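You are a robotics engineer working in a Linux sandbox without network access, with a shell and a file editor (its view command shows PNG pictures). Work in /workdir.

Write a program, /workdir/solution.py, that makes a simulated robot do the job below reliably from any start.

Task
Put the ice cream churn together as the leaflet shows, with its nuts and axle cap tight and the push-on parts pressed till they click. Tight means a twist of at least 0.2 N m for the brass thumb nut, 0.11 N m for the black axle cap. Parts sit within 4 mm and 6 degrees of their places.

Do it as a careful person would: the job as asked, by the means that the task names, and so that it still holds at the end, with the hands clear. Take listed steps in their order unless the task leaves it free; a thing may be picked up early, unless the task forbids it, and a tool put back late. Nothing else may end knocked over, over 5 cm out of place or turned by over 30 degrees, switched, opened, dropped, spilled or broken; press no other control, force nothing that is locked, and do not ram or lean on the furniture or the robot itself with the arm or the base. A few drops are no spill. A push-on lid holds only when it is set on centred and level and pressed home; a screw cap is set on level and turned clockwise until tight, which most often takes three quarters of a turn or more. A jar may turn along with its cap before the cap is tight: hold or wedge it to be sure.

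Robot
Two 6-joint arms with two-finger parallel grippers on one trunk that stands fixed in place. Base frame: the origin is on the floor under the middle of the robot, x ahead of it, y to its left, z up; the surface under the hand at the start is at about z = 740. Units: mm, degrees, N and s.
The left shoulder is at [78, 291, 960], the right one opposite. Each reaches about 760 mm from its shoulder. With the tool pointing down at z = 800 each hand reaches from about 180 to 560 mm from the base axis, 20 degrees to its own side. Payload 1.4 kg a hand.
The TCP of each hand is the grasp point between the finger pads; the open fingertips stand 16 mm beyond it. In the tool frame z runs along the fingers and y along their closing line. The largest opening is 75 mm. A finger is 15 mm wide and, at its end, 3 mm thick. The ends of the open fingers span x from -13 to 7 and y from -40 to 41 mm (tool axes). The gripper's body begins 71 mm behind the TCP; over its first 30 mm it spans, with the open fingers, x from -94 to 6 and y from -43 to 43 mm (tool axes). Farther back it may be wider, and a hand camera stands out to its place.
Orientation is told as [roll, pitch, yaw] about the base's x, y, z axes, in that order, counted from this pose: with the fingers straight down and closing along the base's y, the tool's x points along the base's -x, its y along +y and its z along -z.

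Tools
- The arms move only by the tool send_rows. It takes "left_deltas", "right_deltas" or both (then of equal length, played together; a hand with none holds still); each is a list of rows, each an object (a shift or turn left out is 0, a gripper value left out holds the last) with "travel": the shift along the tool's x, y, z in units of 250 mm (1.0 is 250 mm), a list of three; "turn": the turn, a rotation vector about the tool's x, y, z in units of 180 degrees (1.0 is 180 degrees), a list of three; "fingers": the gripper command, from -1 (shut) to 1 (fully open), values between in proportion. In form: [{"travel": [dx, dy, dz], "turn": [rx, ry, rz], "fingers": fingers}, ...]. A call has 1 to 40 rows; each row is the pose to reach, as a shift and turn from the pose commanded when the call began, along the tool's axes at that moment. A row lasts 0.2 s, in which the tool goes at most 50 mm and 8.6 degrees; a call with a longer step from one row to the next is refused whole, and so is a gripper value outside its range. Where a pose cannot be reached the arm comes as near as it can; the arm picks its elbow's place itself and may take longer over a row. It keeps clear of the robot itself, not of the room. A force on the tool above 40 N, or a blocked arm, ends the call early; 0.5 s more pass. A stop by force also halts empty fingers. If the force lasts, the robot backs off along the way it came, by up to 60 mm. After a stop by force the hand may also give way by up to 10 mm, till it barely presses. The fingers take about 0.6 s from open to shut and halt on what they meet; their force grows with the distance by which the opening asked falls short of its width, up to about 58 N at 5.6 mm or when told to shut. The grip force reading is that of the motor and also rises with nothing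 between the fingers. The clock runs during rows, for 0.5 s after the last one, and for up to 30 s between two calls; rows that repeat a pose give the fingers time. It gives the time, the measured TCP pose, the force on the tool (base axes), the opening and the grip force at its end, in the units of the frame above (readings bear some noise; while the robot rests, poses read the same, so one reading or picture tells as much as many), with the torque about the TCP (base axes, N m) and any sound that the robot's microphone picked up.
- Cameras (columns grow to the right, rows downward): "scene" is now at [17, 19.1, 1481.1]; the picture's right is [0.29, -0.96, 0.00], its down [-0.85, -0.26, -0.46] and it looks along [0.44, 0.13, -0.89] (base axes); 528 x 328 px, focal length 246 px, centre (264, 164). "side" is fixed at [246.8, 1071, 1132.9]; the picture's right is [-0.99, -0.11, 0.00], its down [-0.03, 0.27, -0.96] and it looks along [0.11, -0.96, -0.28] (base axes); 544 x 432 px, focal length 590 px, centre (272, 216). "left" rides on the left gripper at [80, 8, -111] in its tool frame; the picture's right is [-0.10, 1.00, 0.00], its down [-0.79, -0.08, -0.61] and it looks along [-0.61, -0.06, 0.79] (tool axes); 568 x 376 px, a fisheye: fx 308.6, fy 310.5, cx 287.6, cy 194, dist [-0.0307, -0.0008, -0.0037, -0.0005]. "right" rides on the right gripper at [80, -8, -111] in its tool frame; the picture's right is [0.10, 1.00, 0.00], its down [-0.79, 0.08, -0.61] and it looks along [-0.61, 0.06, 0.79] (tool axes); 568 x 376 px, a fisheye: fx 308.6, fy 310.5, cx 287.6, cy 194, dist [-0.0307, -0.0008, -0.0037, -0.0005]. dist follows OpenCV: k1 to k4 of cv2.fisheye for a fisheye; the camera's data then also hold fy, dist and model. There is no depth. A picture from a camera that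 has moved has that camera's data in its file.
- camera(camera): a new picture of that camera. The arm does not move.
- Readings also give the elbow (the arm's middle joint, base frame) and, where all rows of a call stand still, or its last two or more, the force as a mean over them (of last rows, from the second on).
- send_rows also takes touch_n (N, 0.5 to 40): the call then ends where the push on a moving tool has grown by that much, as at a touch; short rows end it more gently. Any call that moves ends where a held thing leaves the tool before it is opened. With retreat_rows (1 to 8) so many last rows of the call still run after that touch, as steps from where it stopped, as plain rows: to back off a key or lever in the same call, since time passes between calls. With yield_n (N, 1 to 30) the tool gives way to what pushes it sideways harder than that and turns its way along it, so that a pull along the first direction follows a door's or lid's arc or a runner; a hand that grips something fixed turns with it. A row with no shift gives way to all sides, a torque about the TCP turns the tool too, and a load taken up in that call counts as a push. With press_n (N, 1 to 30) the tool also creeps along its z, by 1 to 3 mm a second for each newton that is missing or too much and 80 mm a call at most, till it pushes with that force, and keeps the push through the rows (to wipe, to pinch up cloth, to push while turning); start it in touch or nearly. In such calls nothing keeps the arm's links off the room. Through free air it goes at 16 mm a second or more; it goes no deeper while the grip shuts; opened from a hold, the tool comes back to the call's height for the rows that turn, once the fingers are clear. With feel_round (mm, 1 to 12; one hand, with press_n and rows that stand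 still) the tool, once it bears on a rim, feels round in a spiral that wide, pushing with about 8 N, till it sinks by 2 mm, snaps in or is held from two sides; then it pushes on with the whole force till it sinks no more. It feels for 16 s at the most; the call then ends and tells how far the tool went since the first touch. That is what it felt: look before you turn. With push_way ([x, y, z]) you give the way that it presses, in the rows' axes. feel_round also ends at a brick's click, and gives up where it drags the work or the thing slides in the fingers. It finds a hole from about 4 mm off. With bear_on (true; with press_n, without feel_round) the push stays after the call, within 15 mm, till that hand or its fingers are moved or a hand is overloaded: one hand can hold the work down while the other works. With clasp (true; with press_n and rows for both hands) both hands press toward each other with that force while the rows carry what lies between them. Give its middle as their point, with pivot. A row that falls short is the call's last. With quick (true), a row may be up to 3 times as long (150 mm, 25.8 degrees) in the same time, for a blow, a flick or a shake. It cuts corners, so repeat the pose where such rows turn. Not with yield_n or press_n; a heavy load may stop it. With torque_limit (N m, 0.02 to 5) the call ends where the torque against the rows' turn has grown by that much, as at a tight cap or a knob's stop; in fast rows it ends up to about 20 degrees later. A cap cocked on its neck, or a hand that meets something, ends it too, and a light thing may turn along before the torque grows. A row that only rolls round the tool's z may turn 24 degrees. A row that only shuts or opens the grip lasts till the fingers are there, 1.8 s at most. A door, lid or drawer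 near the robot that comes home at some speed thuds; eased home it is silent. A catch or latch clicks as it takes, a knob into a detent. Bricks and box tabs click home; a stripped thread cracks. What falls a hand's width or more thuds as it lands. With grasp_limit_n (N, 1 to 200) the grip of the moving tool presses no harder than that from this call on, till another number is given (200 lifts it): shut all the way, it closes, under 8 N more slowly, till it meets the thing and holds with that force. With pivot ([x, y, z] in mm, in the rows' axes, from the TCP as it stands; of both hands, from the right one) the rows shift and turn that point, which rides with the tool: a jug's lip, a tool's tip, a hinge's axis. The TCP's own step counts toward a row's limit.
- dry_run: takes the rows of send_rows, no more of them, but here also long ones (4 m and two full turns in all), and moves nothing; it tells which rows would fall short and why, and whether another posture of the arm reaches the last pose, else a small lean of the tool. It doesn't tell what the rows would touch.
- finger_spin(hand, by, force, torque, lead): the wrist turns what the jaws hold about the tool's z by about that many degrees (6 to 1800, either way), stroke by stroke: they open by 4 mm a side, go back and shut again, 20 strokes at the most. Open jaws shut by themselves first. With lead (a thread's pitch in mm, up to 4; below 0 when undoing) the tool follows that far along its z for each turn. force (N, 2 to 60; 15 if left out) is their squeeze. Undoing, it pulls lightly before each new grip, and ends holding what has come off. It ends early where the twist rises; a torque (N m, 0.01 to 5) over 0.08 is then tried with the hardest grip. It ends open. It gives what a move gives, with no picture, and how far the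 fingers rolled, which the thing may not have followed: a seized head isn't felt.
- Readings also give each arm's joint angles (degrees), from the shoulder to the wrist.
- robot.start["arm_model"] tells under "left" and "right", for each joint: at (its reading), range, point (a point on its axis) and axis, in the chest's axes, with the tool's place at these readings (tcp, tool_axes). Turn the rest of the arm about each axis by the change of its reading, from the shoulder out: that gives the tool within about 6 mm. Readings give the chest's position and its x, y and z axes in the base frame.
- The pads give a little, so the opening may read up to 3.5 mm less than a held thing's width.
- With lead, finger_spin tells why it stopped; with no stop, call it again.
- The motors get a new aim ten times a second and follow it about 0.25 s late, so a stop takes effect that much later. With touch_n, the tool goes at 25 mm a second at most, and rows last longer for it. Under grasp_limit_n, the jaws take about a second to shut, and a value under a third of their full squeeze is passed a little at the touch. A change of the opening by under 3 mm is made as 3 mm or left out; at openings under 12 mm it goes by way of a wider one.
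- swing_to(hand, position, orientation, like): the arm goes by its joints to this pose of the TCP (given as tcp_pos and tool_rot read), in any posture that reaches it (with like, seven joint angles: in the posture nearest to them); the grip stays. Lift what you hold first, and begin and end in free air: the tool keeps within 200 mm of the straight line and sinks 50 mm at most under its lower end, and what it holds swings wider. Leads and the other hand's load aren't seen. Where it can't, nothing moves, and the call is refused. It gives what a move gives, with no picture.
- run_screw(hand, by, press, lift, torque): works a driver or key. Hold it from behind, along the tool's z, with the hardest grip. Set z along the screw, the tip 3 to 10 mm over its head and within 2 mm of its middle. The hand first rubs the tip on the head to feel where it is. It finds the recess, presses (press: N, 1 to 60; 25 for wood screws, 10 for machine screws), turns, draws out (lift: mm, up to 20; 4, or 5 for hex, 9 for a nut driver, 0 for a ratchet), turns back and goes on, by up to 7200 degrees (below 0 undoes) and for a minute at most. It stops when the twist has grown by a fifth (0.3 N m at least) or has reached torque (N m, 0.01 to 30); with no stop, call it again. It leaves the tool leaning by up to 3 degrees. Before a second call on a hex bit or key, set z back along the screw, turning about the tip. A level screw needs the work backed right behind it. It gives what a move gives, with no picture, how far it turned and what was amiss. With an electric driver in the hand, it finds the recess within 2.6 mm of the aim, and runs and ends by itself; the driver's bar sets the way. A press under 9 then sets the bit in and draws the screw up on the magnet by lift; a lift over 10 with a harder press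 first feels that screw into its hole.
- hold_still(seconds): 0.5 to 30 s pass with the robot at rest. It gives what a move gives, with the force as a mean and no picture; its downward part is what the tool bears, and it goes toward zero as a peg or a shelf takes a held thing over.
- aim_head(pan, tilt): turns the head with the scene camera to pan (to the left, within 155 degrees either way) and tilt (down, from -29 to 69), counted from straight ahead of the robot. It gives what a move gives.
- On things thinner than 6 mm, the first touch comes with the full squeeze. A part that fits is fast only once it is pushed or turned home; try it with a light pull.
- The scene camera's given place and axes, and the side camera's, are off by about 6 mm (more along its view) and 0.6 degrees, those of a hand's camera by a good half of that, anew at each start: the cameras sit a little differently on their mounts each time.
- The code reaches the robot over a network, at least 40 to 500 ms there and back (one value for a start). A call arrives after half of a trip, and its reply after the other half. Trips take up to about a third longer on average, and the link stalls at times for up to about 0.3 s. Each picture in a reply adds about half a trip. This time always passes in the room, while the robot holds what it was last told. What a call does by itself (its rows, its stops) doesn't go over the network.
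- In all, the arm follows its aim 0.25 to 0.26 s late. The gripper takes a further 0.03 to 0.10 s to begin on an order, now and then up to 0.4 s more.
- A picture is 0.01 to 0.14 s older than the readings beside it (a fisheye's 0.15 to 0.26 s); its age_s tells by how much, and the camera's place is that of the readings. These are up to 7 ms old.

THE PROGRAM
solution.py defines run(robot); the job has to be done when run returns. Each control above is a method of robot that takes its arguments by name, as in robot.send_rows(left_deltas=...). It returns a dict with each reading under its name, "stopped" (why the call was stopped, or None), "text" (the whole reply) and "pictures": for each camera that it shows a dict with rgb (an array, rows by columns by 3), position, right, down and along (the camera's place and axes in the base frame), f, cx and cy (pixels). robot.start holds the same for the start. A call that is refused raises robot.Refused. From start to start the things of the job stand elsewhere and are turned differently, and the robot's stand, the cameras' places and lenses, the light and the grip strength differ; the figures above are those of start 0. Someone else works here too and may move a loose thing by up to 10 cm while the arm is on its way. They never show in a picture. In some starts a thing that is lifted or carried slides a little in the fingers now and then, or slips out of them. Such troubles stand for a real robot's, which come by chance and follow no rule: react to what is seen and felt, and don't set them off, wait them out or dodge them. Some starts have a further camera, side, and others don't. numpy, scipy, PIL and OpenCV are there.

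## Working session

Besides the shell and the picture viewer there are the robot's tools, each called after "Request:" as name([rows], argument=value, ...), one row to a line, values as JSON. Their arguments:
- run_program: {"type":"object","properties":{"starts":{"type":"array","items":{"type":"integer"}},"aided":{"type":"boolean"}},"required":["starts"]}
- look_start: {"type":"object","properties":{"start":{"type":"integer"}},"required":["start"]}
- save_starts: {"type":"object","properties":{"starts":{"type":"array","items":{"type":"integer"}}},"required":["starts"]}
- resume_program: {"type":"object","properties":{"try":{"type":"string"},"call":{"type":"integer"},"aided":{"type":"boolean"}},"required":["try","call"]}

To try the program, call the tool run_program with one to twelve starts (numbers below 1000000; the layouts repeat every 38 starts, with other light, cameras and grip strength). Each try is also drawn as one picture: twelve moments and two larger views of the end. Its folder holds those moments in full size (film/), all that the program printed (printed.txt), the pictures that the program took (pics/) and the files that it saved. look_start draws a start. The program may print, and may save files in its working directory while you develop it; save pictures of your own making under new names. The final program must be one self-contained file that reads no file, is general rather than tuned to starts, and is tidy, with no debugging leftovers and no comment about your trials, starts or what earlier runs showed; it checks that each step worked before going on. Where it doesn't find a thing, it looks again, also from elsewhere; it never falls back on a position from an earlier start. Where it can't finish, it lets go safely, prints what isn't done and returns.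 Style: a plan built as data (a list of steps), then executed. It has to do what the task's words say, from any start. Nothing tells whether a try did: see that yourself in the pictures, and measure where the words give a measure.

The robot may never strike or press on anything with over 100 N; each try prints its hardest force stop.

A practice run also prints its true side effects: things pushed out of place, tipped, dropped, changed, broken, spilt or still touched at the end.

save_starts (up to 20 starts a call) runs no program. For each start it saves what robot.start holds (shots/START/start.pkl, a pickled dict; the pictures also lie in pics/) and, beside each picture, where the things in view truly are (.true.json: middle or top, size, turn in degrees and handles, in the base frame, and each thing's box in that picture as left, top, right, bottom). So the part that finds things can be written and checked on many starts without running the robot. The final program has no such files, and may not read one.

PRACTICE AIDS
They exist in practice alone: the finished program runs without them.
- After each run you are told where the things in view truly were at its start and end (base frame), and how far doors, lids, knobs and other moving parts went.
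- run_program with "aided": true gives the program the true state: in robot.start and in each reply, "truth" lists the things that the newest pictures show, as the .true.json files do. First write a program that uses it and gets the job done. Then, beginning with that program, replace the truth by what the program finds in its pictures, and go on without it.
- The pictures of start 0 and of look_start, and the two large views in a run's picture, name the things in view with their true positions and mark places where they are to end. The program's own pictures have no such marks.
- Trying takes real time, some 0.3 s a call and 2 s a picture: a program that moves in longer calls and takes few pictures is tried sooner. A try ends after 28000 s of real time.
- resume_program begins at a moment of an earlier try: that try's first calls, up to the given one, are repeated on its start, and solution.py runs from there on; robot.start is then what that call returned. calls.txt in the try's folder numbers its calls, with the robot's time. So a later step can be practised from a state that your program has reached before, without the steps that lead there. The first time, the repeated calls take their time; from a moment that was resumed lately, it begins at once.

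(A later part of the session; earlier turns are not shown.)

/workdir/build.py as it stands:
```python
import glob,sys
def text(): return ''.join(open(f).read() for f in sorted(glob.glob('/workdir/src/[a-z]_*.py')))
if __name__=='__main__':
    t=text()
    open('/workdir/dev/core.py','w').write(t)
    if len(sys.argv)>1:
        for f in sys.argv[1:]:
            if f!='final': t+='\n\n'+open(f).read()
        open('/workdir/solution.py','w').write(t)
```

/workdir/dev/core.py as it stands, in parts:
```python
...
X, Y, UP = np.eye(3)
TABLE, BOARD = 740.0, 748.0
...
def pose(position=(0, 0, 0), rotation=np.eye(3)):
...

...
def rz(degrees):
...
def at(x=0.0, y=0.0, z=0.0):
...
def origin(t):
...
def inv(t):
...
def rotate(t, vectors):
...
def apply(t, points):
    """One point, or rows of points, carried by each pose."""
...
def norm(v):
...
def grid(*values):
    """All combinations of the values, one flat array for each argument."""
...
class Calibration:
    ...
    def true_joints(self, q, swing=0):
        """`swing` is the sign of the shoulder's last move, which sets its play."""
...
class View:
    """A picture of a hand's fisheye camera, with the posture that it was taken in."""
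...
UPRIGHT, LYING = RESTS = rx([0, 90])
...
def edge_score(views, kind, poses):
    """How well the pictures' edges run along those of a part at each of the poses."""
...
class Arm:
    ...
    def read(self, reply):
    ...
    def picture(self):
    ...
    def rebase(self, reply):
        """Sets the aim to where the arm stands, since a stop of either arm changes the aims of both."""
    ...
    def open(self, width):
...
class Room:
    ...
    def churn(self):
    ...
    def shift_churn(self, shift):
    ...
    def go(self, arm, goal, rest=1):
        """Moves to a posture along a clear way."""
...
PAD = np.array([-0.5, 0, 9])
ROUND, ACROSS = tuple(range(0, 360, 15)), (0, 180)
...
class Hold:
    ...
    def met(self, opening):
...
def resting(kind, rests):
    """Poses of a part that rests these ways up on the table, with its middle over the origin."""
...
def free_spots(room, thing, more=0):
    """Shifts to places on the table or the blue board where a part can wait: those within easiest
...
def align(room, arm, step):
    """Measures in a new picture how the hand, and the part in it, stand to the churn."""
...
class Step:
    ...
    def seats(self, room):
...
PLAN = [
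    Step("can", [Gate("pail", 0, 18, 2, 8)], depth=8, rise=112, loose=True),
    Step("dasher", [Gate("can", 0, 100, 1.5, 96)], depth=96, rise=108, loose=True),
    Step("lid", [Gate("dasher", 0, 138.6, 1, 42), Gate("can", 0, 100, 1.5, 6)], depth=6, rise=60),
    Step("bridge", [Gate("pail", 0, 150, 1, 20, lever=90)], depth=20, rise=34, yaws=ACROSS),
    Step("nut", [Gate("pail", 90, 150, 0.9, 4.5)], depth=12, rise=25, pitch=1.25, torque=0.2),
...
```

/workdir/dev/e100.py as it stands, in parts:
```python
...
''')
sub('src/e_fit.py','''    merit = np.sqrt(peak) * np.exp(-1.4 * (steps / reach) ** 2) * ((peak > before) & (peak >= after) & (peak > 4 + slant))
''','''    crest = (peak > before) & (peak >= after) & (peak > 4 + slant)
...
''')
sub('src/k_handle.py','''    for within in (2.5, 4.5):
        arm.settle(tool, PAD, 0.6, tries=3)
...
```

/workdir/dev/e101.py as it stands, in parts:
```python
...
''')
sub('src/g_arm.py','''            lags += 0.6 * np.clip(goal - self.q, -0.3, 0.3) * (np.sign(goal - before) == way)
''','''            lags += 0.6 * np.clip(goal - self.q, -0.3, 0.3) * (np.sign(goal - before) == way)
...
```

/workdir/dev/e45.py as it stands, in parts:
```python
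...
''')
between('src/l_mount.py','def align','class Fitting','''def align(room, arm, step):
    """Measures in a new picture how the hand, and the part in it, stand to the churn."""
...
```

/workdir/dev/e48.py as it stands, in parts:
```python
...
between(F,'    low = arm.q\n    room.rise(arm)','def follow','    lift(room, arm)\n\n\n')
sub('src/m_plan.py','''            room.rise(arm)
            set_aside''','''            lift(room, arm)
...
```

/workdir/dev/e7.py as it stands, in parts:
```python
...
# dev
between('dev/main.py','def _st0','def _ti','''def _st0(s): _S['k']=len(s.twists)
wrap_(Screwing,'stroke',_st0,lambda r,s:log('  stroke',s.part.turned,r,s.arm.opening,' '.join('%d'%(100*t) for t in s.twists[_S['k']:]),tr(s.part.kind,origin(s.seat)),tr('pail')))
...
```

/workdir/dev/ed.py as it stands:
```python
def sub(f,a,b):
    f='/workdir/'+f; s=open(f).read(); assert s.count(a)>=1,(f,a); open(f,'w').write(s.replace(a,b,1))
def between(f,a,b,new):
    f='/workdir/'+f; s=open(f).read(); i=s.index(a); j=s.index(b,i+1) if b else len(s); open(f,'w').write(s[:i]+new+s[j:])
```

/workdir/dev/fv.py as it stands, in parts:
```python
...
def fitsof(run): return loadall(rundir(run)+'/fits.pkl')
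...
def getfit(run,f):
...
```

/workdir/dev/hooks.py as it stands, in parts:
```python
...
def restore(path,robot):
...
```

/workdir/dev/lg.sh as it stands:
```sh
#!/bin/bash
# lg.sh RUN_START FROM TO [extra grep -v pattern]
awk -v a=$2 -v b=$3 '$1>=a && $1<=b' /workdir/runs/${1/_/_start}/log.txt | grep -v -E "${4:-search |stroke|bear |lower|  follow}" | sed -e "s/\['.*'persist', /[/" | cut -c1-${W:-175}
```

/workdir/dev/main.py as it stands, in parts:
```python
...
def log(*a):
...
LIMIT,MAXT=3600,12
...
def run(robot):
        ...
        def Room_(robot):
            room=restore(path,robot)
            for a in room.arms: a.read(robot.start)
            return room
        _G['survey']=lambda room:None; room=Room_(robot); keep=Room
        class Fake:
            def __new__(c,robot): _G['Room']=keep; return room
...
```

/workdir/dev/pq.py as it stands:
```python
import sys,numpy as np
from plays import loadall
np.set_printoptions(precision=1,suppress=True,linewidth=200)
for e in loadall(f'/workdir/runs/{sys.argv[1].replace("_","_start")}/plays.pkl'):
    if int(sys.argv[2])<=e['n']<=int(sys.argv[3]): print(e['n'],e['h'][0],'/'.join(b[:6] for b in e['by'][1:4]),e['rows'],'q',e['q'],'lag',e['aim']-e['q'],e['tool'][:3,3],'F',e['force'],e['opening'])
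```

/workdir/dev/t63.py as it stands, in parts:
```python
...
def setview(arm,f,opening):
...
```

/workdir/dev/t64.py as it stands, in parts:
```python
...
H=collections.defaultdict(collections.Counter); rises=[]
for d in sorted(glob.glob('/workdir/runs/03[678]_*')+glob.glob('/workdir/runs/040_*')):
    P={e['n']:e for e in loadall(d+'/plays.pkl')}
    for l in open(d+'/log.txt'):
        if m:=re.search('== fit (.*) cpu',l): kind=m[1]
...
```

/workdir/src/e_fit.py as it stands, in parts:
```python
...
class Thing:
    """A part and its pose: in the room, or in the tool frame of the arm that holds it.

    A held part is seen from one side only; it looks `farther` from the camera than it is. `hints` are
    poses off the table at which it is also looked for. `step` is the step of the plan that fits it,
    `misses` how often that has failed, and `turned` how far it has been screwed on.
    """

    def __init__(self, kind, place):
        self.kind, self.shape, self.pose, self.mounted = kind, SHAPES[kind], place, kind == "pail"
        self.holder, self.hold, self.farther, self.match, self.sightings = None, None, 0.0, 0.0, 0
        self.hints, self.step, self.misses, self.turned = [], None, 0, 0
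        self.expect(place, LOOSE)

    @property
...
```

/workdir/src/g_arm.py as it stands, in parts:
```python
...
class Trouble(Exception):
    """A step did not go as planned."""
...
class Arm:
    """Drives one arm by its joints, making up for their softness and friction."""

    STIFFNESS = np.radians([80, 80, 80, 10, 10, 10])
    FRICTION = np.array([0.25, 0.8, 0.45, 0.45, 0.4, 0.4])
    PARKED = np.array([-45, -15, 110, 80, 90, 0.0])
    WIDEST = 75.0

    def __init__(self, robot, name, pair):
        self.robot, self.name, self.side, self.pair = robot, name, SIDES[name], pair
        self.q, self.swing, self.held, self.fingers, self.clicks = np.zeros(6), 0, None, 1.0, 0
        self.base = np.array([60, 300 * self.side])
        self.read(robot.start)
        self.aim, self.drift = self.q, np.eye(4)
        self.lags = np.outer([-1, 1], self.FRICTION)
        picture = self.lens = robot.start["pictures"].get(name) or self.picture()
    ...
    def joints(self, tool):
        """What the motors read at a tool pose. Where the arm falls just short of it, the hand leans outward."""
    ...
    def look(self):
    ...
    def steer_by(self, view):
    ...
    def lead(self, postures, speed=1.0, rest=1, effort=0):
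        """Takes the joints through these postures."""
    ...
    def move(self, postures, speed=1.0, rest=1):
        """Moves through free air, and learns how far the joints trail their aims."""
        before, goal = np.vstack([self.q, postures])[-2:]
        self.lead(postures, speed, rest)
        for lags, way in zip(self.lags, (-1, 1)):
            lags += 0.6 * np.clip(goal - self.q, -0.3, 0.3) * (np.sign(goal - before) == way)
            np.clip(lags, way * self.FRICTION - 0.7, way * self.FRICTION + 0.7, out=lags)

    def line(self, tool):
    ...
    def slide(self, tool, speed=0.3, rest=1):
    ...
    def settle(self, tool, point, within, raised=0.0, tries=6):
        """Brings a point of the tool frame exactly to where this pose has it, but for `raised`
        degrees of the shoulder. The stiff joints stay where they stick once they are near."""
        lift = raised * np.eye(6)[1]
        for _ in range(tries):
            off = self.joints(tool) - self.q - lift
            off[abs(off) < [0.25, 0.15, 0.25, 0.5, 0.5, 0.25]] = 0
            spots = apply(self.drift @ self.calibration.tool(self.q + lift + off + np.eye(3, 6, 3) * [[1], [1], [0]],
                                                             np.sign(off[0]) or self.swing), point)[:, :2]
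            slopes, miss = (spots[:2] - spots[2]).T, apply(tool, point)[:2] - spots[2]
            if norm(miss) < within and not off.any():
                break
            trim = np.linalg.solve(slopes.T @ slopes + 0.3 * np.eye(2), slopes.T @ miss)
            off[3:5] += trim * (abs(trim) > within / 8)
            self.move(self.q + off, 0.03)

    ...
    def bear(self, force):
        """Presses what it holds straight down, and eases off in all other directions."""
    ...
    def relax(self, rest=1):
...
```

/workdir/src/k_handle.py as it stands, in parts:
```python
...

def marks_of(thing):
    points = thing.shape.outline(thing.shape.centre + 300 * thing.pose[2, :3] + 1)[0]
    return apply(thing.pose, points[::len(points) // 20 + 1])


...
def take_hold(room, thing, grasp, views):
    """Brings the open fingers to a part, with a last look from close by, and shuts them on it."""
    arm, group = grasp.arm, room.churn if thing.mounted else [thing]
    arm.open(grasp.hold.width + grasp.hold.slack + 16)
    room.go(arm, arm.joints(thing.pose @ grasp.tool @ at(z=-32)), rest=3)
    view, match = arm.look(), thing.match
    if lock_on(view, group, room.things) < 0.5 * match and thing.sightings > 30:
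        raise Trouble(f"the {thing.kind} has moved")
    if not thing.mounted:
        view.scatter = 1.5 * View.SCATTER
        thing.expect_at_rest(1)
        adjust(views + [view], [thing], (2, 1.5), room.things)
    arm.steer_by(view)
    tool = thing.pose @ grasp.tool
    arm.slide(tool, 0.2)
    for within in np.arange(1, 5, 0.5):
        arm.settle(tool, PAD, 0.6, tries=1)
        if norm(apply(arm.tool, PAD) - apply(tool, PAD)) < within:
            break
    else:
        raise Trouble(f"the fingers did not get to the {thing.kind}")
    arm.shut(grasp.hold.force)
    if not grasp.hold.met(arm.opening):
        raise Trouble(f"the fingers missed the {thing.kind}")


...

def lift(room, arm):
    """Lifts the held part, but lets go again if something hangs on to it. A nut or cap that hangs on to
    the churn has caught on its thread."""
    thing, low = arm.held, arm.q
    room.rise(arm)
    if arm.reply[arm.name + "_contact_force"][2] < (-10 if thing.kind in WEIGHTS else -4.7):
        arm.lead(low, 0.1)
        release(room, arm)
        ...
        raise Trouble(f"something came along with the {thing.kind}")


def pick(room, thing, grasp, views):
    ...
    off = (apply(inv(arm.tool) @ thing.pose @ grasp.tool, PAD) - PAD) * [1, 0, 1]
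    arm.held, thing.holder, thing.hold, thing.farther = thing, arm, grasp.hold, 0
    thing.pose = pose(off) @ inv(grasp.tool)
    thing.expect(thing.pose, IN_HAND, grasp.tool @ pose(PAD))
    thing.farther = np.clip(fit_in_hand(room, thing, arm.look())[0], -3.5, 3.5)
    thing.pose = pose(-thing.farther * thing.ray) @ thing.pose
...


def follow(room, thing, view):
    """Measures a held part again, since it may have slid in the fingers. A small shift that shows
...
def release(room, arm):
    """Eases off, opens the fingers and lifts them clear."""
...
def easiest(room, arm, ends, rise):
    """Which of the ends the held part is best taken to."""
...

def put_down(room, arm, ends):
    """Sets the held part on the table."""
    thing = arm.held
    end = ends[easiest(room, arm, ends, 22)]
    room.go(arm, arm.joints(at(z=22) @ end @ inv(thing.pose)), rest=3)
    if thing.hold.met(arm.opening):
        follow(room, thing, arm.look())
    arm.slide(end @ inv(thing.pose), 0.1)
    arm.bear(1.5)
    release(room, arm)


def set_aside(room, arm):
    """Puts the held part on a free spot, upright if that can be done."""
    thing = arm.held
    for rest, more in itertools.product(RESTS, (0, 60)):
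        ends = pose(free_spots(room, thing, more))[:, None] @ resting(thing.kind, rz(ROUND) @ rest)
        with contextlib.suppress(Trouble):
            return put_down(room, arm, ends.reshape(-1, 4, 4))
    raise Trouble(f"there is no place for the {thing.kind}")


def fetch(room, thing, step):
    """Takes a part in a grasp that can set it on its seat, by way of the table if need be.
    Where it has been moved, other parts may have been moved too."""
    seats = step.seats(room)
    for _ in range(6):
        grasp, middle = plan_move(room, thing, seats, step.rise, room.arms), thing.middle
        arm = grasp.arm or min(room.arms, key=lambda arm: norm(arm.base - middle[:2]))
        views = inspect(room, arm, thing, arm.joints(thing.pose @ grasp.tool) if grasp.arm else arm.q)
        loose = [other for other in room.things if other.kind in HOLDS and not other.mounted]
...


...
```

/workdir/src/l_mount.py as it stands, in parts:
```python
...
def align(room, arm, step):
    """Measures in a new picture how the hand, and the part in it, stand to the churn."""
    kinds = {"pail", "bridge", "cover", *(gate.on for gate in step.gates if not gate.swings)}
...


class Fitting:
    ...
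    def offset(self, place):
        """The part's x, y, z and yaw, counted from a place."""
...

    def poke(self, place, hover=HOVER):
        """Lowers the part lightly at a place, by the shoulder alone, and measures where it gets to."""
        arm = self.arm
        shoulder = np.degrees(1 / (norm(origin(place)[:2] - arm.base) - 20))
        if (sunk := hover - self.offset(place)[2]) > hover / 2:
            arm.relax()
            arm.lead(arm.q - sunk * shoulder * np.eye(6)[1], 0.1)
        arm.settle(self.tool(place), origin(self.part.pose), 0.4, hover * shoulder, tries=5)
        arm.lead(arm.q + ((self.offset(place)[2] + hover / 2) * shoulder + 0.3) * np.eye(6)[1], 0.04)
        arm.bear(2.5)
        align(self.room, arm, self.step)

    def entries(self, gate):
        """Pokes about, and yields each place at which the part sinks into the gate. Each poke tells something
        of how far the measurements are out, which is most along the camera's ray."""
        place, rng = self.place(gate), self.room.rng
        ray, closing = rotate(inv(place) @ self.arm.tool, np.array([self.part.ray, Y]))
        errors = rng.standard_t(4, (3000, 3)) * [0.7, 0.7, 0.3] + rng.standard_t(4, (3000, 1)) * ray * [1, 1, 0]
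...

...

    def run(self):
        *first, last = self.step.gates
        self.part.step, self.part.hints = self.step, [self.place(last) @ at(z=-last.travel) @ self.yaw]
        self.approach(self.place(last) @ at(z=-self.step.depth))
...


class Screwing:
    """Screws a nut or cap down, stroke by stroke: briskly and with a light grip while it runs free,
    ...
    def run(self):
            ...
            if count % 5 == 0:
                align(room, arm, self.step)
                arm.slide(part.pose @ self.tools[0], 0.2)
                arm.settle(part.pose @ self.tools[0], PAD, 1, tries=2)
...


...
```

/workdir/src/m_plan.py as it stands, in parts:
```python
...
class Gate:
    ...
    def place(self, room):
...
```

View /workdir/v/a.png

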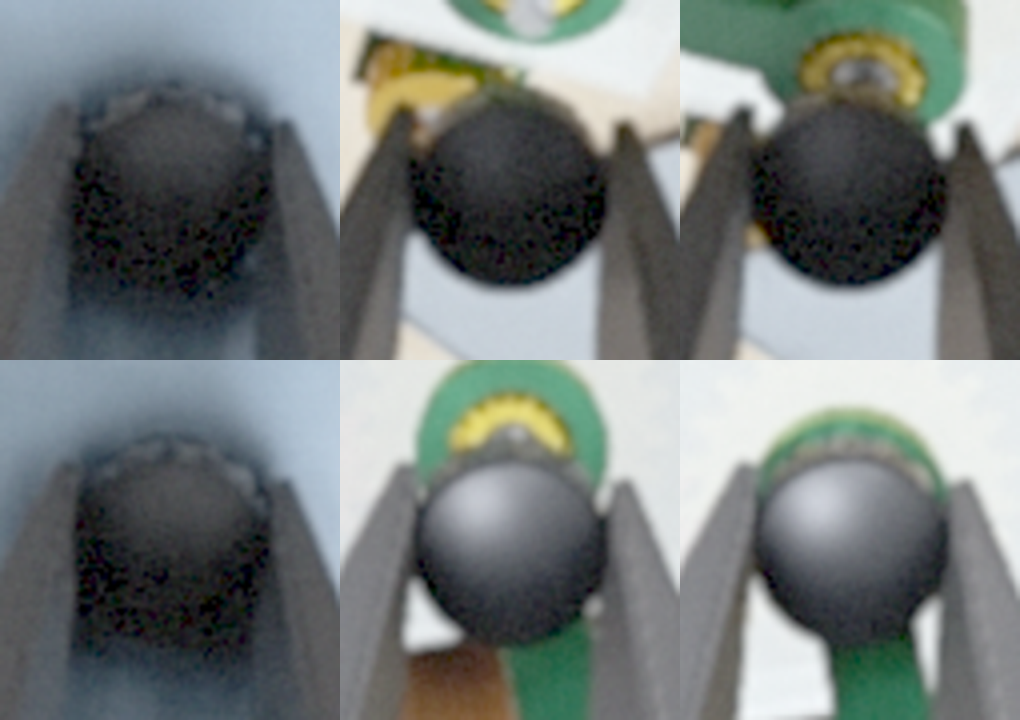

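```bash
cd /workdir/dev && cat > t66.py <<'EOF'
from t63 import *
room=restore('/workdir/runs/040_start207/s867.pkl',None); arm=room.arms[1]
for n in 896,905,916,926,936:
    setview(arm,f'/workdir/runs/039_start207/pics/{n}_right.png',23); print(n,arm.q,arm.calibration.true_joints(arm.q))
EOF
python3 t66.py; sed -n '833,880p' ../runs/039_start207/calls.txt | awk '{printf "%s:%.1f%s ",$1,$2-p,($4=="camera"?"C":""); p=$2}'; echo; python3 pq.py 040_207 868 899 | cut -c1-175
```

```text
896 [43.94 51.23 35.28 75.28 87.92 -7.45] [44.01 51.87 34.12 76.48 88.45 -6.95]
905 [44.49 52.73 36.94 75.31 87.76 -6.75] [44.53 53.24 36.06 76.35 88.29 -6.25]
916 [44.12 52.69 36.47 74.74 87.94 -7.15] [44.17 53.22 35.54 75.81 88.46 -6.65]
926 [43.38 46.09 48.95 65.59 86.91 -7.57] [43.42 46.41 48.38 66.52 87.44 -7.11]
936 [43.53 46.65 49.00 66.97 87.30 -7.60] [43.57 46.95 48.46 67.87 87.82 -7.12]
833:1661.8 834:0.2C 835:2.1 836:3.7 837:3.0 838:1.3 839:2.1 840:3.2 841:3.8 842:1.7 843:0.2C 844:1.8 845:1.9 846:2.4 847:2.7 848:1.8 849:2.1 850:2.7 851:3.8 852:1.7 853:0.2C 854:1.8 855:1.6 856:4.1 857:2.1 858:2.0 859:4.0 860:4.7 861:4.7 862:1.8 863:0.2C 864:1.8 865:1.8 866:3.7 867:2.7 868:3.2 869:2.0 870:2.9 871:2.6 872:1.9 873:0.3C 874:1.7 875:1.4 876:2.2 877:4.1 878:1.9 879:3.7 880:0.3C 
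869 r lead/move/go 39 q [  32.2   48.9   47.5   79.6   70.2  101.4] lag [ 0.3  0.7 -0.2 -0.8  0.4  0.3] [ 426.7   41.9  950.5] F [-3.0, -2.5, -1.7] 22.7
871 r lead/slide/lower 6 q [  32.4   47.5   50.6   76.3   68.4  101.1] lag [ 0.3 -0.6 -0.1 -0.3 -0.7 -0.1] [ 425.0   46.5  951.9] F [3.5, 2.1, 1.3] 22.7
872 r lead/move/settle 17 q [  32.3   48.2   50.7   75.0   68.7  101.2] lag [ 0.1  1.7 -2.0  0.5  0.4 -0.1] [ 429.1   47.9  945.6] F [-2.3, -2.4, -1.3] 22.7
873 r lead/move/settle 8 q [  32.3   48.6   50.4   75.4   68.6  101.1] lag [ 0.1  1.4 -1.9  1.1 -0.6 -0.0] [ 428.5   47.5  943.4] F [-3.9, -2.6, -0.8] 22.7
874 r lead/move/settle 6 q [  32.2   49.0   49.7   76.0   68.5  101.1] lag [ 0.1  1.2 -1.4  0.8 -0.5 -0.0] [ 428.7   47.5  943.3] F [-4.6, -1.7, -1.3] 22.7
875 r lead/move/settle 9 q [  32.2   48.8   49.6   76.1   68.2  101.2] lag [ 0.0  0.4 -1.4  0.8 -0.4 -0.2] [ 428.9   48.1  946.7] F [4.2, 2.8, 2.2] 22.7
876 r lead/move/settle 9 q [  32.2   48.8   50.4   75.8   68.3  101.2] lag [ 0.0  1.4 -2.4  1.2 -0.1 -0.0] [ 427.5   47.1  942.3] F [-2.2, -1.4, -1.0] 22.7
877 r lead/poke/g 10 q [  32.2   49.0   51.0   75.3   68.3  101.2] lag [ 0.0  2.0 -1.1  0.7  0.0 -0.1] [ 427.2   47.0  938.4] F [-2.9, -2.3, 1.3] 22.7
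878 r bear/g/poke 6 q [  32.2   49.0   51.2   75.2   68.0  101.1] lag [ 0.1  2.2  0.4  1.2  2.0  0.0] [ 426.5   47.0  937.5] F [0.5, 0.0, 4.5] 22.7
880 r relax/poke/g 4 q [  32.2   48.8   51.2   75.1   67.8  101.1] lag [ 0.1  0.3 -0.5  0.3  0.2 -0.1] [ 427.0   48.2  940.4] F [1.8, 1.3, 2.0] 22.7
881 r lead/poke/g 6 q [  32.1   47.8   51.3   75.1   67.8  101.1] lag [ 0.0 -0.8 -0.6  0.2 -0.0 -0.1] [ 427.2   48.3  949.3] F [-0.2, 0.5, -0.4] 22.7
882 r lead/move/settle 16 q [  32.1   49.6   48.6   77.1   68.3  101.2] lag [ 0.1  1.0 -1.2  0.7  0.5 -0.1] [ 429.4   47.5  945.3] F [-3.9, -2.5, -0.7] 22.7
883 r lead/move/settle 17 q [  32.4   48.7   49.3   75.9   69.1  101.2] lag [ 0.2 -0.4 -1.3  0.3  0.4 -0.1] [ 430.2   49.5  948.2] F [0.3, 1.1, -0.3] 22.7
884 r lead/move/settle 15 q [  32.3   48.8   49.4   76.2   69.3  101.2] lag [ 0.1  1.6 -2.0  1.3  0.4 -0.1] [ 429.9   47.6  946.3] F [0.2, -0.5, 0.4] 22.7
885 r lead/move/settle 7 q [  32.3   49.3   48.9   76.9   69.0  101.2] lag [ 0.0  1.3 -1.5  0.8 -0.5 -0.1] [ 428.8   47.5  944.6] F [-1.7, -0.9, -1.4] 22.7
886 r lead/move/settle 11 q [  32.3   49.4   48.6   75.8   68.7  101.2] lag [ 0.0  0.2 -1.2  0.6 -0.3 -0.1] [ 432.6   50.5  946.4] F [1.0, 0.6, 0.6] 22.7
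887 r lead/poke/g 15 q [  32.3   50.2   48.6   75.8   68.7  101.3] lag [ 0.0  1.9 -0.5  0.3  0.0 -0.1] [ 432.3   50.4  939.8] F [-3.0, -1.2, 0.7] 22.7
888 r bear/g/poke 6 q [  32.3   50.3   48.6   75.9   68.6  101.2] lag [-0.0  2.1  0.6  1.1  1.9 -0.0] [ 431.7   50.6  939.1] F [-0.7, -1.2, 4.2] 22.7
890 r relax/poke/g 4 q [  32.3   50.1   48.5   76.1   68.3  101.2] lag [ 0.1  0.4 -0.4  0.1  0.3 -0.0] [ 431.1   50.6  941.3] F [-3.1, -1.6, -1.6] 22.7
891 r lead/poke/g 6 q [  32.2   48.8   48.8   75.9   68.3  101.2] lag [ 0.1 -0.3 -0.8  0.6 -0.0 -0.1] [ 431.5   50.2  951.2] F [3.8, 1.8, 0.8] 22.7
892 r lead/move/settle 10 q [  32.2   47.0   53.1   74.7   68.1  101.2] lag [ 0.1 -0.2 -1.2  0.7 -0.4 -0.0] [ 423.8   45.5  946.5] F [0.2, -0.5, -0.6] 22.7
893 r lead/move/settle 13 q [  32.2   48.1   51.4   76.2   67.9  101.5] lag [-0.0  0.9 -0.7  0.3 -0.4  0.1] [ 423.6   46.0  945.6] F [-3.5, -2.9, -1.4] 22.7
894 r lead/move/settle 10 q [  32.3   47.6   52.2   75.7   68.1  101.6] lag [-0.1 -0.6 -0.5 -0.1  0.2 -0.2] [ 422.7   45.8  945.4] F [-0.2, 0.0, -1.1] 22.7
895 r lead/move/settle 7 q [  32.2   47.5   52.0   75.4   68.2  101.6] lag [ 0.1  0.3 -1.3  0.2  0.3 -0.1] [ 424.6   46.2  946.5] F [-1.3, -1.2, -1.8] 22.7
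896 r lead/move/settle 6 q [  32.2   47.7   51.7   75.6   68.2  101.5] lag [-0.0  0.1 -1.1  0.7 -0.5 -0.1] [ 424.5   46.3  946.7] F [0.7, 0.9, -0.3] 22.7
897 r lead/poke/g 14 q [  32.3   49.0   51.9   75.3   68.2  101.5] lag [-0.0  1.1 -0.8  0.8 -0.1 -0.1] [ 424.7   46.6  934.9] F [-4.1, -0.6, -0.4] 22.7
898 r bear/g/poke 6 q [  32.3   49.0   52.0   75.2   68.4  101.3] lag [-0.0  2.0  0.1  1.0  1.6  0.1] [ 424.4   46.4  934.0] F [-0.2, -0.4, 4.5] 22.7
```

```bash
cd /workdir/dev && cat > t67.py <<'EOF'
from t63 import *
import collections
def off(view,part):
    tries=at(*grid(np.arange(-10,10.1,.5),np.arange(-10,10.1,.5)))@part.pose
    s=edge_score([view],part.kind,tries); d=norm(origin(tries-part.pose))
    return d[s.argmax()],s[d<2.5].max(),s[d>3.5].max()
R=collections.defaultdict(list)
for d in sorted(glob.glob('/workdir/runs/03[678]_*')):
    run=d.split('/')[-1].replace('start','')
    for l in open(d+'/log.txt'):
        if ' screw ' in l:
            n=int(l.split()[0]); f=[f for f in fitsof(run) if f['views'][-1]['n']>n and f['by']=='lock_on'][:2]
            f=max(f,key=lambda f:sum(t['match'] for t in f['things'] if t['fit']))
            try: V,T=getfit(run,f)
            except Exception as e: continue
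            if not V: continue
            part=min([t for t in T if t.kind in('nut','cap')],key=lambda t:norm(t.middle-origin(V[0].tool)))
            R[part.kind].append((*off(V[0],part),run))
    fitsof.cache_clear()
for k,v in R.items(): print(k,len(v),[(round(a,1),round(float(b),2),round(float(c),2),r) for a,b,c,r in sorted(v,key=lambda x:x[1]/x[2])[:5]],max(x[0] for x in v))
room=restore('/workdir/runs/040_start207/s867.pkl',None); arm=room.arms[0]; step=PLAN[10]; part=room.arms[1].held; part.holder=None; room.shift_churn(at(-1,-1))
part.pose=step.seats(room)[0]@at(z=4); setview(arm,'/workdir/runs/039_start207/pics/943_left.png',37.6); v=View(arm,arm.picture()); arm.look=lambda:v; align(room,arm,step); print(off(v,part))
EOF
python3 t67.py
```

```text
nut 72 [(2.9, 0.24, 0.23, '036_10'), (2.1, 0.27, 0.19, '037_88'), (0.5, 0.21, 0.15, '036_59'), (1.6, 0.29, 0.19, '038_117'), (1.1, 0.21, 0.14, '036_55')] 2.9154759474226504
cap 35 [(10.0, 0.18, 0.23, '037_81'), (11.0, 0.22, 0.28, '037_67'), (11.9, 0.28, 0.34, '036_56'), (9.6, 0.26, 0.31, '036_58'), (9.2, 0.23, 0.27, '036_3')] 11.926860441876563
(11.661903789690601, 0.04179595410823822, 0.21573813259601593)
```

```bash
cd /workdir/dev && cat > e102.py <<'EOF'
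from ed import *
sub('src/g_arm.py','''            np.clip(lags, way * self.FRICTION - 0.7, way * self.FRICTION + 0.7, out=lags)
''','')
sub('src/g_arm.py','''        lift = raised * np.eye(6)[1]
''','''        lift = raised * self.SHOULDER
''')
sub('src/g_arm.py','''    WIDEST = 75.0
''','''    SHOULDER = np.eye(6)[1]
    WIDEST = 75.0
''')
sub('src/k_handle.py','''    tool = thing.pose @ grasp.tool
    arm.slide(tool, 0.2)
    for within in np.arange(1, 5, 0.5):
        arm.settle(tool, PAD, 0.6, tries=1)
        if norm(apply(arm.tool, PAD) - apply(tool, PAD)) < within:
            break
    else:
        raise Trouble(f"the fingers did not get to the {thing.kind}")
''','''    tool, free_lags = thing.pose @ grasp.tool, arm.lags.copy()
    arm.slide(tool, 0.2)
    for within in np.arange(1.5, 5, 0.5):
        arm.settle(tool, PAD, 0.6, tries=1)
        if there := norm(apply(arm.tool, PAD) - apply(tool, PAD)) < within:
            break
    arm.lags = free_lags
    if not there:
        raise Trouble(f"the fingers did not get to the {thing.kind}")
''')
sub('src/k_handle.py','''    arm.held, thing.holder, thing.hold, thing.farther = thing, arm, grasp.hold, 0
''','''    arm.held, thing.holder, thing.hold, thing.farther = thing, arm, grasp.hold, 0
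    if origin(thing.pose)[2] < BOARD + 30:
        thing.home = thing.pose
''')
sub('src/e_fit.py','''    poses off the table at which it is also looked for. `step` is the step of the plan that fits it,
    `misses` how often that has failed, and `turned` how far it has been screwed on.
''','''    poses off the table at which it is also looked for, and `home` is where it was taken from. `step` is the
    step of the plan that fits it, `misses` how often that has failed, and `turned` how far it has been screwed on.
''')
sub('src/e_fit.py','''        self.hints, self.step, self.misses, self.turned = [], None, 0, 0
''','''        self.hints, self.home, self.step, self.misses, self.turned = [], place, None, 0, 0
''')
between('src/k_handle.py','def put_down(','def fetch(','''def put_down(room, arm, ends):
    """Sets the held part on the table. One that has slipped in the fingers is lowered till it is felt to stand."""
    thing = arm.held
    end = ends[easiest(room, arm, ends, 22)]
    room.go(arm, arm.joints(at(z=22) @ end @ inv(thing.pose)), rest=3)
    if firm := thing.hold.met(arm.opening):
        follow(room, thing, arm.look())
    for tool in at(z=[0] if firm else np.arange(10, -SLIP - 1, -7)) @ end @ inv(thing.pose):
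        arm.slide(tool, 0.1)
        if origin(arm.tool - tool)[2] > 8:
            break
    arm.bear(1.5)
    release(room, arm)


def set_aside(room, arm):
    """Stands the held part on a free spot, or else puts it back or lays it down."""
    def on_spots(rest, more):
        return (pose(free_spots(room, thing, more))[:, None] @ resting(thing.kind, rz(ROUND) @ rest)).reshape(-1, 4, 4)

    thing = arm.held
    for ends in on_spots(UPRIGHT, 0), on_spots(UPRIGHT, 60), thing.home[None], on_spots(LYING, 60):
        with contextlib.suppress(Trouble):
            if len(ends) and arm.held:
                put_down(room, arm, ends)
    if arm.held:
        raise Trouble(f"there is no place for the {thing.kind}")


''')
sub('src/k_handle.py','''def marks_of(thing):''','''SLIP = 25  # How much lower a part is taken to hang when the fingers have lost it and caught it again.


def marks_of(thing):''')
sub('src/m_plan.py','''            lift(room, arm)
            set_aside''','''            if not part.hold.met(arm.opening):
                part.pose = pose(rotate(inv(arm.tool), -SLIP * UP)) @ part.expected
            lift(room, arm)
            set_aside''')
between('src/l_mount.py','    def poke(','    def entries(','''    def poke(self, place, hover=HOVER):
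        """Lowers the part lightly at a place, by the shoulder alone, and measures where it gets to. Where it
        stays high, a firmer push makes sure that it isn't just the shoulder's friction that holds it."""
        arm = self.arm
        shoulder = np.degrees(1 / (norm(origin(place)[:2] - arm.base) - 20))
        if (sunk := hover - self.offset(place)[2]) > hover / 2:
            arm.relax()
            arm.lead(arm.q - sunk * shoulder * Arm.SHOULDER, 0.1)
        arm.settle(self.tool(place), origin(self.part.pose), 0.4, hover * shoulder, tries=5)
        for force, high in (1, -np.inf), (3.5, -3 if self.step.torque else 0.5):
            if (height := self.offset(place)[2]) > high:
                arm.lead(arm.q + (height + hover / 2) * shoulder * Arm.SHOULDER, 0.04,
                         effort=arm.effort(origin(place), -force * UP) * Arm.SHOULDER)
        arm.bear(2.5)
        align(self.room, arm, self.step)

''')
sub('src/l_mount.py','''    arm.steer_by(view)


class Fitting''','''    arm.steer_by(view)
    return view


class Fitting''')
sub('src/l_mount.py','''    """Measures in a new picture how the hand, and the part in it, stand to the churn."""''','''    """Measures how the hand, and the part in it, stand to the churn, in a new view that it returns."""''')
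sub('src/l_mount.py','''    def run(self):
        room, arm, part = self.room, self.arm, self.part
''','''    def check_start(self, view):
        """Makes sure that the part sits on its peg and doesn't lie on top, where the fingers would knock it off."""
        part = self.part
        if edge_score([view], part.kind, at(*grid(range(-2, 3), range(-2, 3))) @ part.pose).max() < 0.09:
            part.mounted = False
            part.hints += list(self.step.gates[-1].place(self.room) @ rz(ROUND[::3]) @ at(5))
            raise Trouble(f"the {part.kind} is not on its peg")

    def run(self):
        room, arm, part = self.room, self.arm, self.part
''')
sub('src/l_mount.py','''                align(room, arm, self.step)
                arm.slide(part.pose''','''                view = align(room, arm, self.step)
                if not part.turned and part.misses < 3:
                    self.check_start(view)
                arm.slide(part.pose''')
EOF
python3 e102.py && cd .. && python3 build.py && cd dev && sed -i 's/^    return d\[s.argmax()\].*/    return d[s.argmax()],edge_score([view],part.kind,at(*grid(range(-2,3),range(-2,3)))@part.pose).max(),1/' t67.py && python3 t67.py; sed -n '880,892p' ../runs/039_start207/calls.txt | tr '\n' ';'; grep "fit bridge" ../runs/040_start201/log.txt; cat ../runs/039_start201/calls.txt | sed -n '213,226p' | tr '\n' ';'; ../dev/lg.sh 040_201 205 240
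```

```text
nut 72 [(1.0, 0.11, 1.0, '037_64'), (0.7, 0.17, 1.0, '037_64'), (1.1, 0.19, 1.0, '038_76'), (1.1, 0.2, 1.0, '036_55'), (1.1, 0.21, 1.0, '038_91')] 2.9154759474226504
cap 35 [(10.0, 0.17, 1.0, '037_81'), (0.0, 0.18, 1.0, '037_64'), (9.9, 0.19, 1.0, '038_95'), (9.0, 0.2, 1.0, '038_104'), (11.0, 0.21, 1.0, '037_67')] 11.926860441876563
(11.661903789690601, 0.04101397097110748, 1)
880 1769.4 s camera;881 1771.5 s send_rows;882 1773.5 s send_rows;883 1775.4 s send_rows;884 1779.4 s send_rows;885 1780.5 s send_rows;886 1781.8 s send_rows;887 1783.9 s send_rows;888 1785.8 s send_rows;889 1789.3 s send_rows;890 1789.5 s camera;891 1792.8 s send_rows;892 1793.0 s camera; 230   445 == fit bridge cpu 36
213 411.7 s send_rows;214 414.4 s send_rows;215 414.6 s camera;216 416.7 s send_rows;217 418.9 s send_rows;218 421.3 s send_rows;219 423.6 s send_rows;220 425.9 s send_rows;221 426.3 s camera;222 428.2 s send_rows;223 429.1 s swing_to;224 429.9 s swing_to;225 432.8 s send_rows;226 434.1 s send_rows; 214   416  churn 0.49 pail (407.6 38.0 815.0 y31 t0.1 m0.59) T(409 38 815 y31 t0) lid (407.3 37.5 856.4 y-74 t0.1 m0.73) T(409 37 855 y-150 t0)
 214   416 == 3 bridge cpu 35
 214   416  plan left cost 1.7 hold (10, 0, 8.5) tilt 5 direct
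 220   429  inspect bridge (343.3 366.2 780.6 y100 t0.1 m0.60) T(346 366 780 y100 t0)
 220   429  plan left cost 1.7 hold (10, 0, 8.5) tilt 5 direct
 228   443  hold bridge (343.4 366.2 780.6 y100 t0.1 m0.60) T(347 366 780 y100 t0) lock 0.58 off [0.88 0.02 0.79] 53.6
 230   445  picked [ 0.2  0.3  0.3  0.1 -0.2  0.1] far 1.0 m 0.50
 230   445 == fit bridge cpu 36
 234   457  approach bridge (402.7 38.7 922.6 y-149 t1.5 m0.57) T(404 38 922 y-149 t1) drift [-0.8 -0.6  0.6  0.1 -0.1  0. ] q [  46.   31.   79.   67.   93. -102.]
```

```bash
cd /workdir && sed -i 's/.max() < 0.09:/.max() < 0.08:/' src/l_mount.py && python3 - <<'EOF'
import sys; sys.path.insert(0,'dev')
from ed import *
sub('dev/main.py','''            for a in room.arms: a.read(robot.start)
''','''            for a in room.arms: a.read(robot.start)
            for t in room.things: t.__dict__.setdefault('home',t.pose)
            if 'FIX' in _G: FIX(room,robot)
''')
EOF
cat > dev/r1.py <<'EOF'
RESUME='/workdir/runs/040_start201/s230.pkl'; LIMIT=800
def FIX(room,robot):
    for a in room.arms: a.rebase(robot.start)
    p=room.arms[0].held; p.misses=1; p.home=at(343.4,366.2,780.6)@rz(100)@pose(-p.shape.centre)
EOF
cat > dev/r2.py <<'EOF'
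RESUME='/workdir/runs/040_start207/s867.pkl'; LIMIT=2050
def FIX(room,robot):
    for a in room.arms: a.rebase(robot.start); a.fingers=a.opening*2/75-1
    a=room.arms[1]; p=a.held; a.held=p.holder=None; p.step=PLAN[10]; p.pose=PLAN[10].seats(room)[0]@at(z=4); p.hints=[p.pose]; p.mounted=True
    try: Screwing(room,p,PLAN[10]).run()
    except Trouble as t: print(t); p.misses=1
EOF
python3 build.py dev/hooks.py dev/main.py dev/r1.py
```

```text
(no output)
```

Request:
resume_program(try="039_start201", call=224, aided=true)

```text
start 201: the program ran to its end; ended at 801 s after 193 calls; force stops 0; side effects: none; picture: runs/041_start201/film.png
truly, at the start (base frame, mm): wooden churn pail middle [409.0, 38.0, 815.0], turned 31.0 degrees; cream can middle [545.0, 472.0, 798.0], turned -80.0 degrees; white dasher middle [530.0, 227.0, 809.0], turned -87.0 degrees; can lid middle [459.0, 396.0, 759.0], turned -80.0 degrees; green gear bridge middle [346.0, 366.0, 780.0], turned 100.0 degrees; large yellow gear middle [398.0, -158.0, 762.0], turned -89.0 degrees; brass thumb nut middle [471.0, -329.0, 755.0], turned -20.0 degrees; brass thumb nut middle [291.0, -213.0, 755.0], turned 90.0 degrees; small orange gear middle [344.0, -322.0, 753.0], turned -111.0 degrees; clear gear cover middle [402.0, -257.0, 757.0], turned -89.0 degrees; green crank middle [478.0, -179.0, 760.0], turned 1.0 degrees; black axle cap middle [332.0, -265.0, 756.0], turned -163.0 degrees; red crank grip middle [613.0, -56.0, 751.0], turned 12.0 degrees; blue gear board middle [424.0, -226.0, 745.0], turned -89.0 degrees; grey can board middle [467.0, 398.0, 747.0], turned -80.0 degrees
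truly, at the end (base frame, mm): wooden churn pail middle [409.0, 38.0, 815.0], turned 31.0 degrees; cream can middle [410.0, 37.0, 800.0], turned -86.0 degrees; white dasher middle [410.0, 36.0, 823.0], turned -118.0 degrees; can lid middle [410.0, 36.0, 855.0], turned -152.0 degrees; green gear bridge middle [332.0, 368.0, 777.0], turned 100.0 degrees; large yellow gear middle [398.0, -158.0, 762.0], turned -89.0 degrees; brass thumb nut middle [471.0, -329.0, 755.0], turned -20.0 degrees; brass thumb nut middle [291.0, -213.0, 755.0], turned 90.0 degrees; small orange gear middle [344.0, -322.0, 753.0], turned -111.0 degrees; clear gear cover middle [402.0, -257.0, 757.0], turned -89.0 degrees; green crank middle [478.0, -179.0, 760.0], turned 1.0 degrees; black axle cap middle [332.0, -265.0, 756.0], turned -163.0 degrees; red crank grip middle [613.0, -56.0, 751.0], turned 12.0 degrees; grey can board middle [467.0, 398.0, 747.0], turned -80.0 degrees; blue gear board middle [424.0, -226.0, 745.0], turned -89.0 degrees
bridge: the bridge does not go on
ect
    if views := seek_out(room, arm, thing, like, locate_part):
                ~~~~~~~~^^^^^^^^^^^^^^^^^^^^^^^^^^^^^^^^^^^^^
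  File "solution.py", line 1710, in seek_out
    views = room.look_at(arm, marks_of(thing), 150 + thing.shape.radius + extra, 3, like)
  File "solution.py", line 1372, in look_at
    views.append(arm.look())
                 ~~~~~~~~^^
  File "solution.py", line 2355, in g
    if before: before(*a,**k)
               ~~~~~~^^^^^^^^
  File "solution.py", line 2397, in _cap
    if _S['robot'].t>LIMIT or _S.get('troubles',0)>MAXT: raise SystemExit('dev limit')
                                                         ^^^^^^^^^^^^^^^^^^^^^^^^^^^^^
SystemExit: dev limit
```

```bash
cd /workdir && W=150 dev/lg.sh 041_201 0 1000 "search |bear |lower" | head -48; cd dev; python3 pq.py 041_201 230 246 | cut -c1-30,120-190; cd ..; python3 build.py dev/hooks.py dev/main.py dev/r2.py
```

```text
 232   432  recover
 234   436 !! trouble the bridge sits badly in the fingers ['recover', 'free_hands', 'set_aside', 'put_down', 'easiest']
 234   436 !! trouble the bridge sits badly in the fingers ['recover', 'free_hands', 'set_aside', 'put_down', 'easiest']
 241   448  release bridge (340.5 365.1 773.5 y100 t0.5 m0.50) T(343 366 778 y99 t0)
 251   463  churn 0.49 pail (407.4 38.0 814.9 y31 t0.1 m0.61) T(409 38 815 y31 t0)
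 251   463 == 0 bridge cpu 2
 251   463  plan left cost 2.3 hold (10, 0, 8.5) tilt 0 direct
 257   474  inspect bridge (333.3 364.8 776.6 y99 t5.9 m0.25) T(334 364 777 y100 t22)
 257   474  plan left cost 2.3 hold (10, 0, 8.5) tilt 15 direct
 264   491  hold bridge (334.1 364.9 775.3 y99 t6.2 m0.24) T(335 364 777 y100 t23) lock 0.29 off [ 0.73 -0.05 -0.59] 52.2
 266   493  picked [-2.   0.5 -2.5 -1.5 -1.9  0.1] far -2.1 m 0.29
 266   493 == fit bridge cpu 3
 269   500     follow [-0.2  0.4  4.6 -0.7  0.3  0. ] m 0.29
 269   500  approach bridge (409.0 38.2 917.6 y-148 t1.6 m0.29) T(409 32 924 y-149 t16) drift [-0.2  0.1  0.5 -0.1  0.   0. ] q [ 38.  34.  74.  64. 1
 278   516   poke aim [ 0.1 -0.3 -0.1] got [-1.2 -1.4 -2.2 -0.2] tilt 0.9 m 0.29/0.57 T(408 30 918 y-149 t14)
 286   531   poke aim [-0.   0.1 -0. ] got [-0.7  0.6 -1.6 -0.1] tilt 0.3 m 0.30/0.57 T(407 32 919 y-149 t14)
 296   554   poke aim [1.4 0.1 0. ] got [ 1.9 -1.1 -2.  -0.1] tilt 0.5 m 0.30/0.56 T(410 32 918 y-149 t14)
 306   572     follow [ 0.  -0.3 -0.7 -3.7  0.2  1. ] m 0.34
 306   572   poke aim [-1.  -0.1 -0.1] got [-0.7  0.6 -1.  -0.2] tilt 4.0 m 0.34/0.55 T(407 32 919 y-149 t14)
 316   594   poke aim [ 0.2 -0.5  0.2] got [ 0.2 -0.  -1.4  0. ] tilt 0.3 m 0.35/0.56 T(407 34 919 y-149 t11)
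 325   610   poke aim [-1.6  0.3 -0. ] got [-1.5 -0.1 -1.6 -0.1] tilt 0.3 m 0.35/0.56 T(406 33 919 y-149 t10)
 335   630   poke aim [2.  0.1 0.1] got [ 0.7 -0.  -1.5 -0.1] tilt 0.4 m 0.34/0.54 T(408 34 919 y-149 t11)
 345   649   poke aim [-2.6  0.   0. ] got [-1.4 -4.  -2.4  0.1] tilt 0.9 m 0.35/0.55 T(408 30 918 y-149 t10)
 355   669   poke aim [ 0.4  1.4 -0.1] got [ 1.4  1.5 -1.5 -0.2] tilt 0.3 m 0.37/0.55 T(408 35 919 y-149 t12)
 365   689   poke aim [ 0.1 -1.   0.1] got [-1.7 -1.9 -2.2  0.3] tilt 0.5 m 0.35/0.56 T(407 30 918 y-149 t12)
 375   708   poke aim [ 2.6 -0.5 -0. ] got [ 3.2 -1.4 -2.2  0.6] tilt 0.1 m 0.35/0.54 T(410 34 918 y-149 t12)
 385   725   poke aim [-2.2  0.7  0.3] got [-2.5  0.9 -1.5 -0.1] tilt 0.2 m 0.34/0.53 T(404 32 919 y-149 t12)
 395   743   poke aim [0.6 1.4 0.2] got [ 1.1  1.6 -1.2  0.2] tilt 0.4 m 0.35/0.55 T(407 35 919 y-149 t12)
 404   760   poke aim [ 1.5 -0.4  0.1] got [-0.1 -1.7 -2.1  0.2] tilt 0.6 m 0.35/0.58 T(408 32 918 y-149 t11)
 404   760 !! trouble the bridge does not go on ['carry_out', 'run', 'entries']
 404   760  recover
 406   765 !! trouble the bridge sits badly in the fingers ['recover', 'free_hands', 'set_aside', 'put_down', 'easiest']
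 406   765 !! trouble the bridge sits badly in the fingers ['recover', 'free_hands', 'set_aside', 'put_down', 'easiest']
 411   776  release bridge (333.8 365.4 777.0 y100 t6.2 m0.37) T(332 368 782 y99 t17)
 421   792  churn 0.47 pail (407.8 38.1 815.3 y31 t0.2 m0.55) T(409 38 815 y31 t0)
 421   792 == 0 bridge cpu 8
 421   792  plan left cost 2.3 hold (10, 0, 8.5) tilt 5 direct
 423   801 Traceback (most recent call last):
 423   801 END cpu 8
233 l relax/free_h/recove 11 q  795.8] F [0.3, 0.7, -0.7] 3.2
234 l lead/rise/lift 6 q [-26.3] F [0.0, 0.4, -3.1] 3.2
235 l lead/move/go 4 q [-27.2  F [-1.2, -1.0, -1.2] 3.2
236 l lead/slide/put_do 5 q [-09.1] F [-0.1, -0.1, -1.8] 3.2
237 l lead/slide/put_do 4 q [-01.1] F [0.7, -0.7, -1.8] 3.2
238 l lead/slide/put_do 4 q [-95.4] F [-0.6, -0.1, 0.3] 3.2
239 l lead/slide/put_do 4 q [-92.8] F [-2.4, 1.8, 6.7] 3.2
240 l lead/slide/put_do 5 q [-91.4] F [-2.7, 1.3, 12.3] 3.2
241 l bear/g/put_do 5 q [-27.3] F [0.4, 0.7, 5.6] 3.2
242 l relax/releas/g 2 q [-27.0] F [1.7, 0.8, 0.7] 3.2
243 l releas/g/put_do 2 q [-27.0] F [0.0, 0.0, 0.1] 15.4
244 l lead/rise/releas 7 q [-23.5] F [0.2, 0.2, -2.0] 15.4
245 l seek_o/inspec/g 2 q [-27.9] F [-0.4, -0.3, -1.6] 74.8
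246 l lead/move/go 12 q [ 13.6] F [-2.5, 0.7, -1.0] 74.8
```

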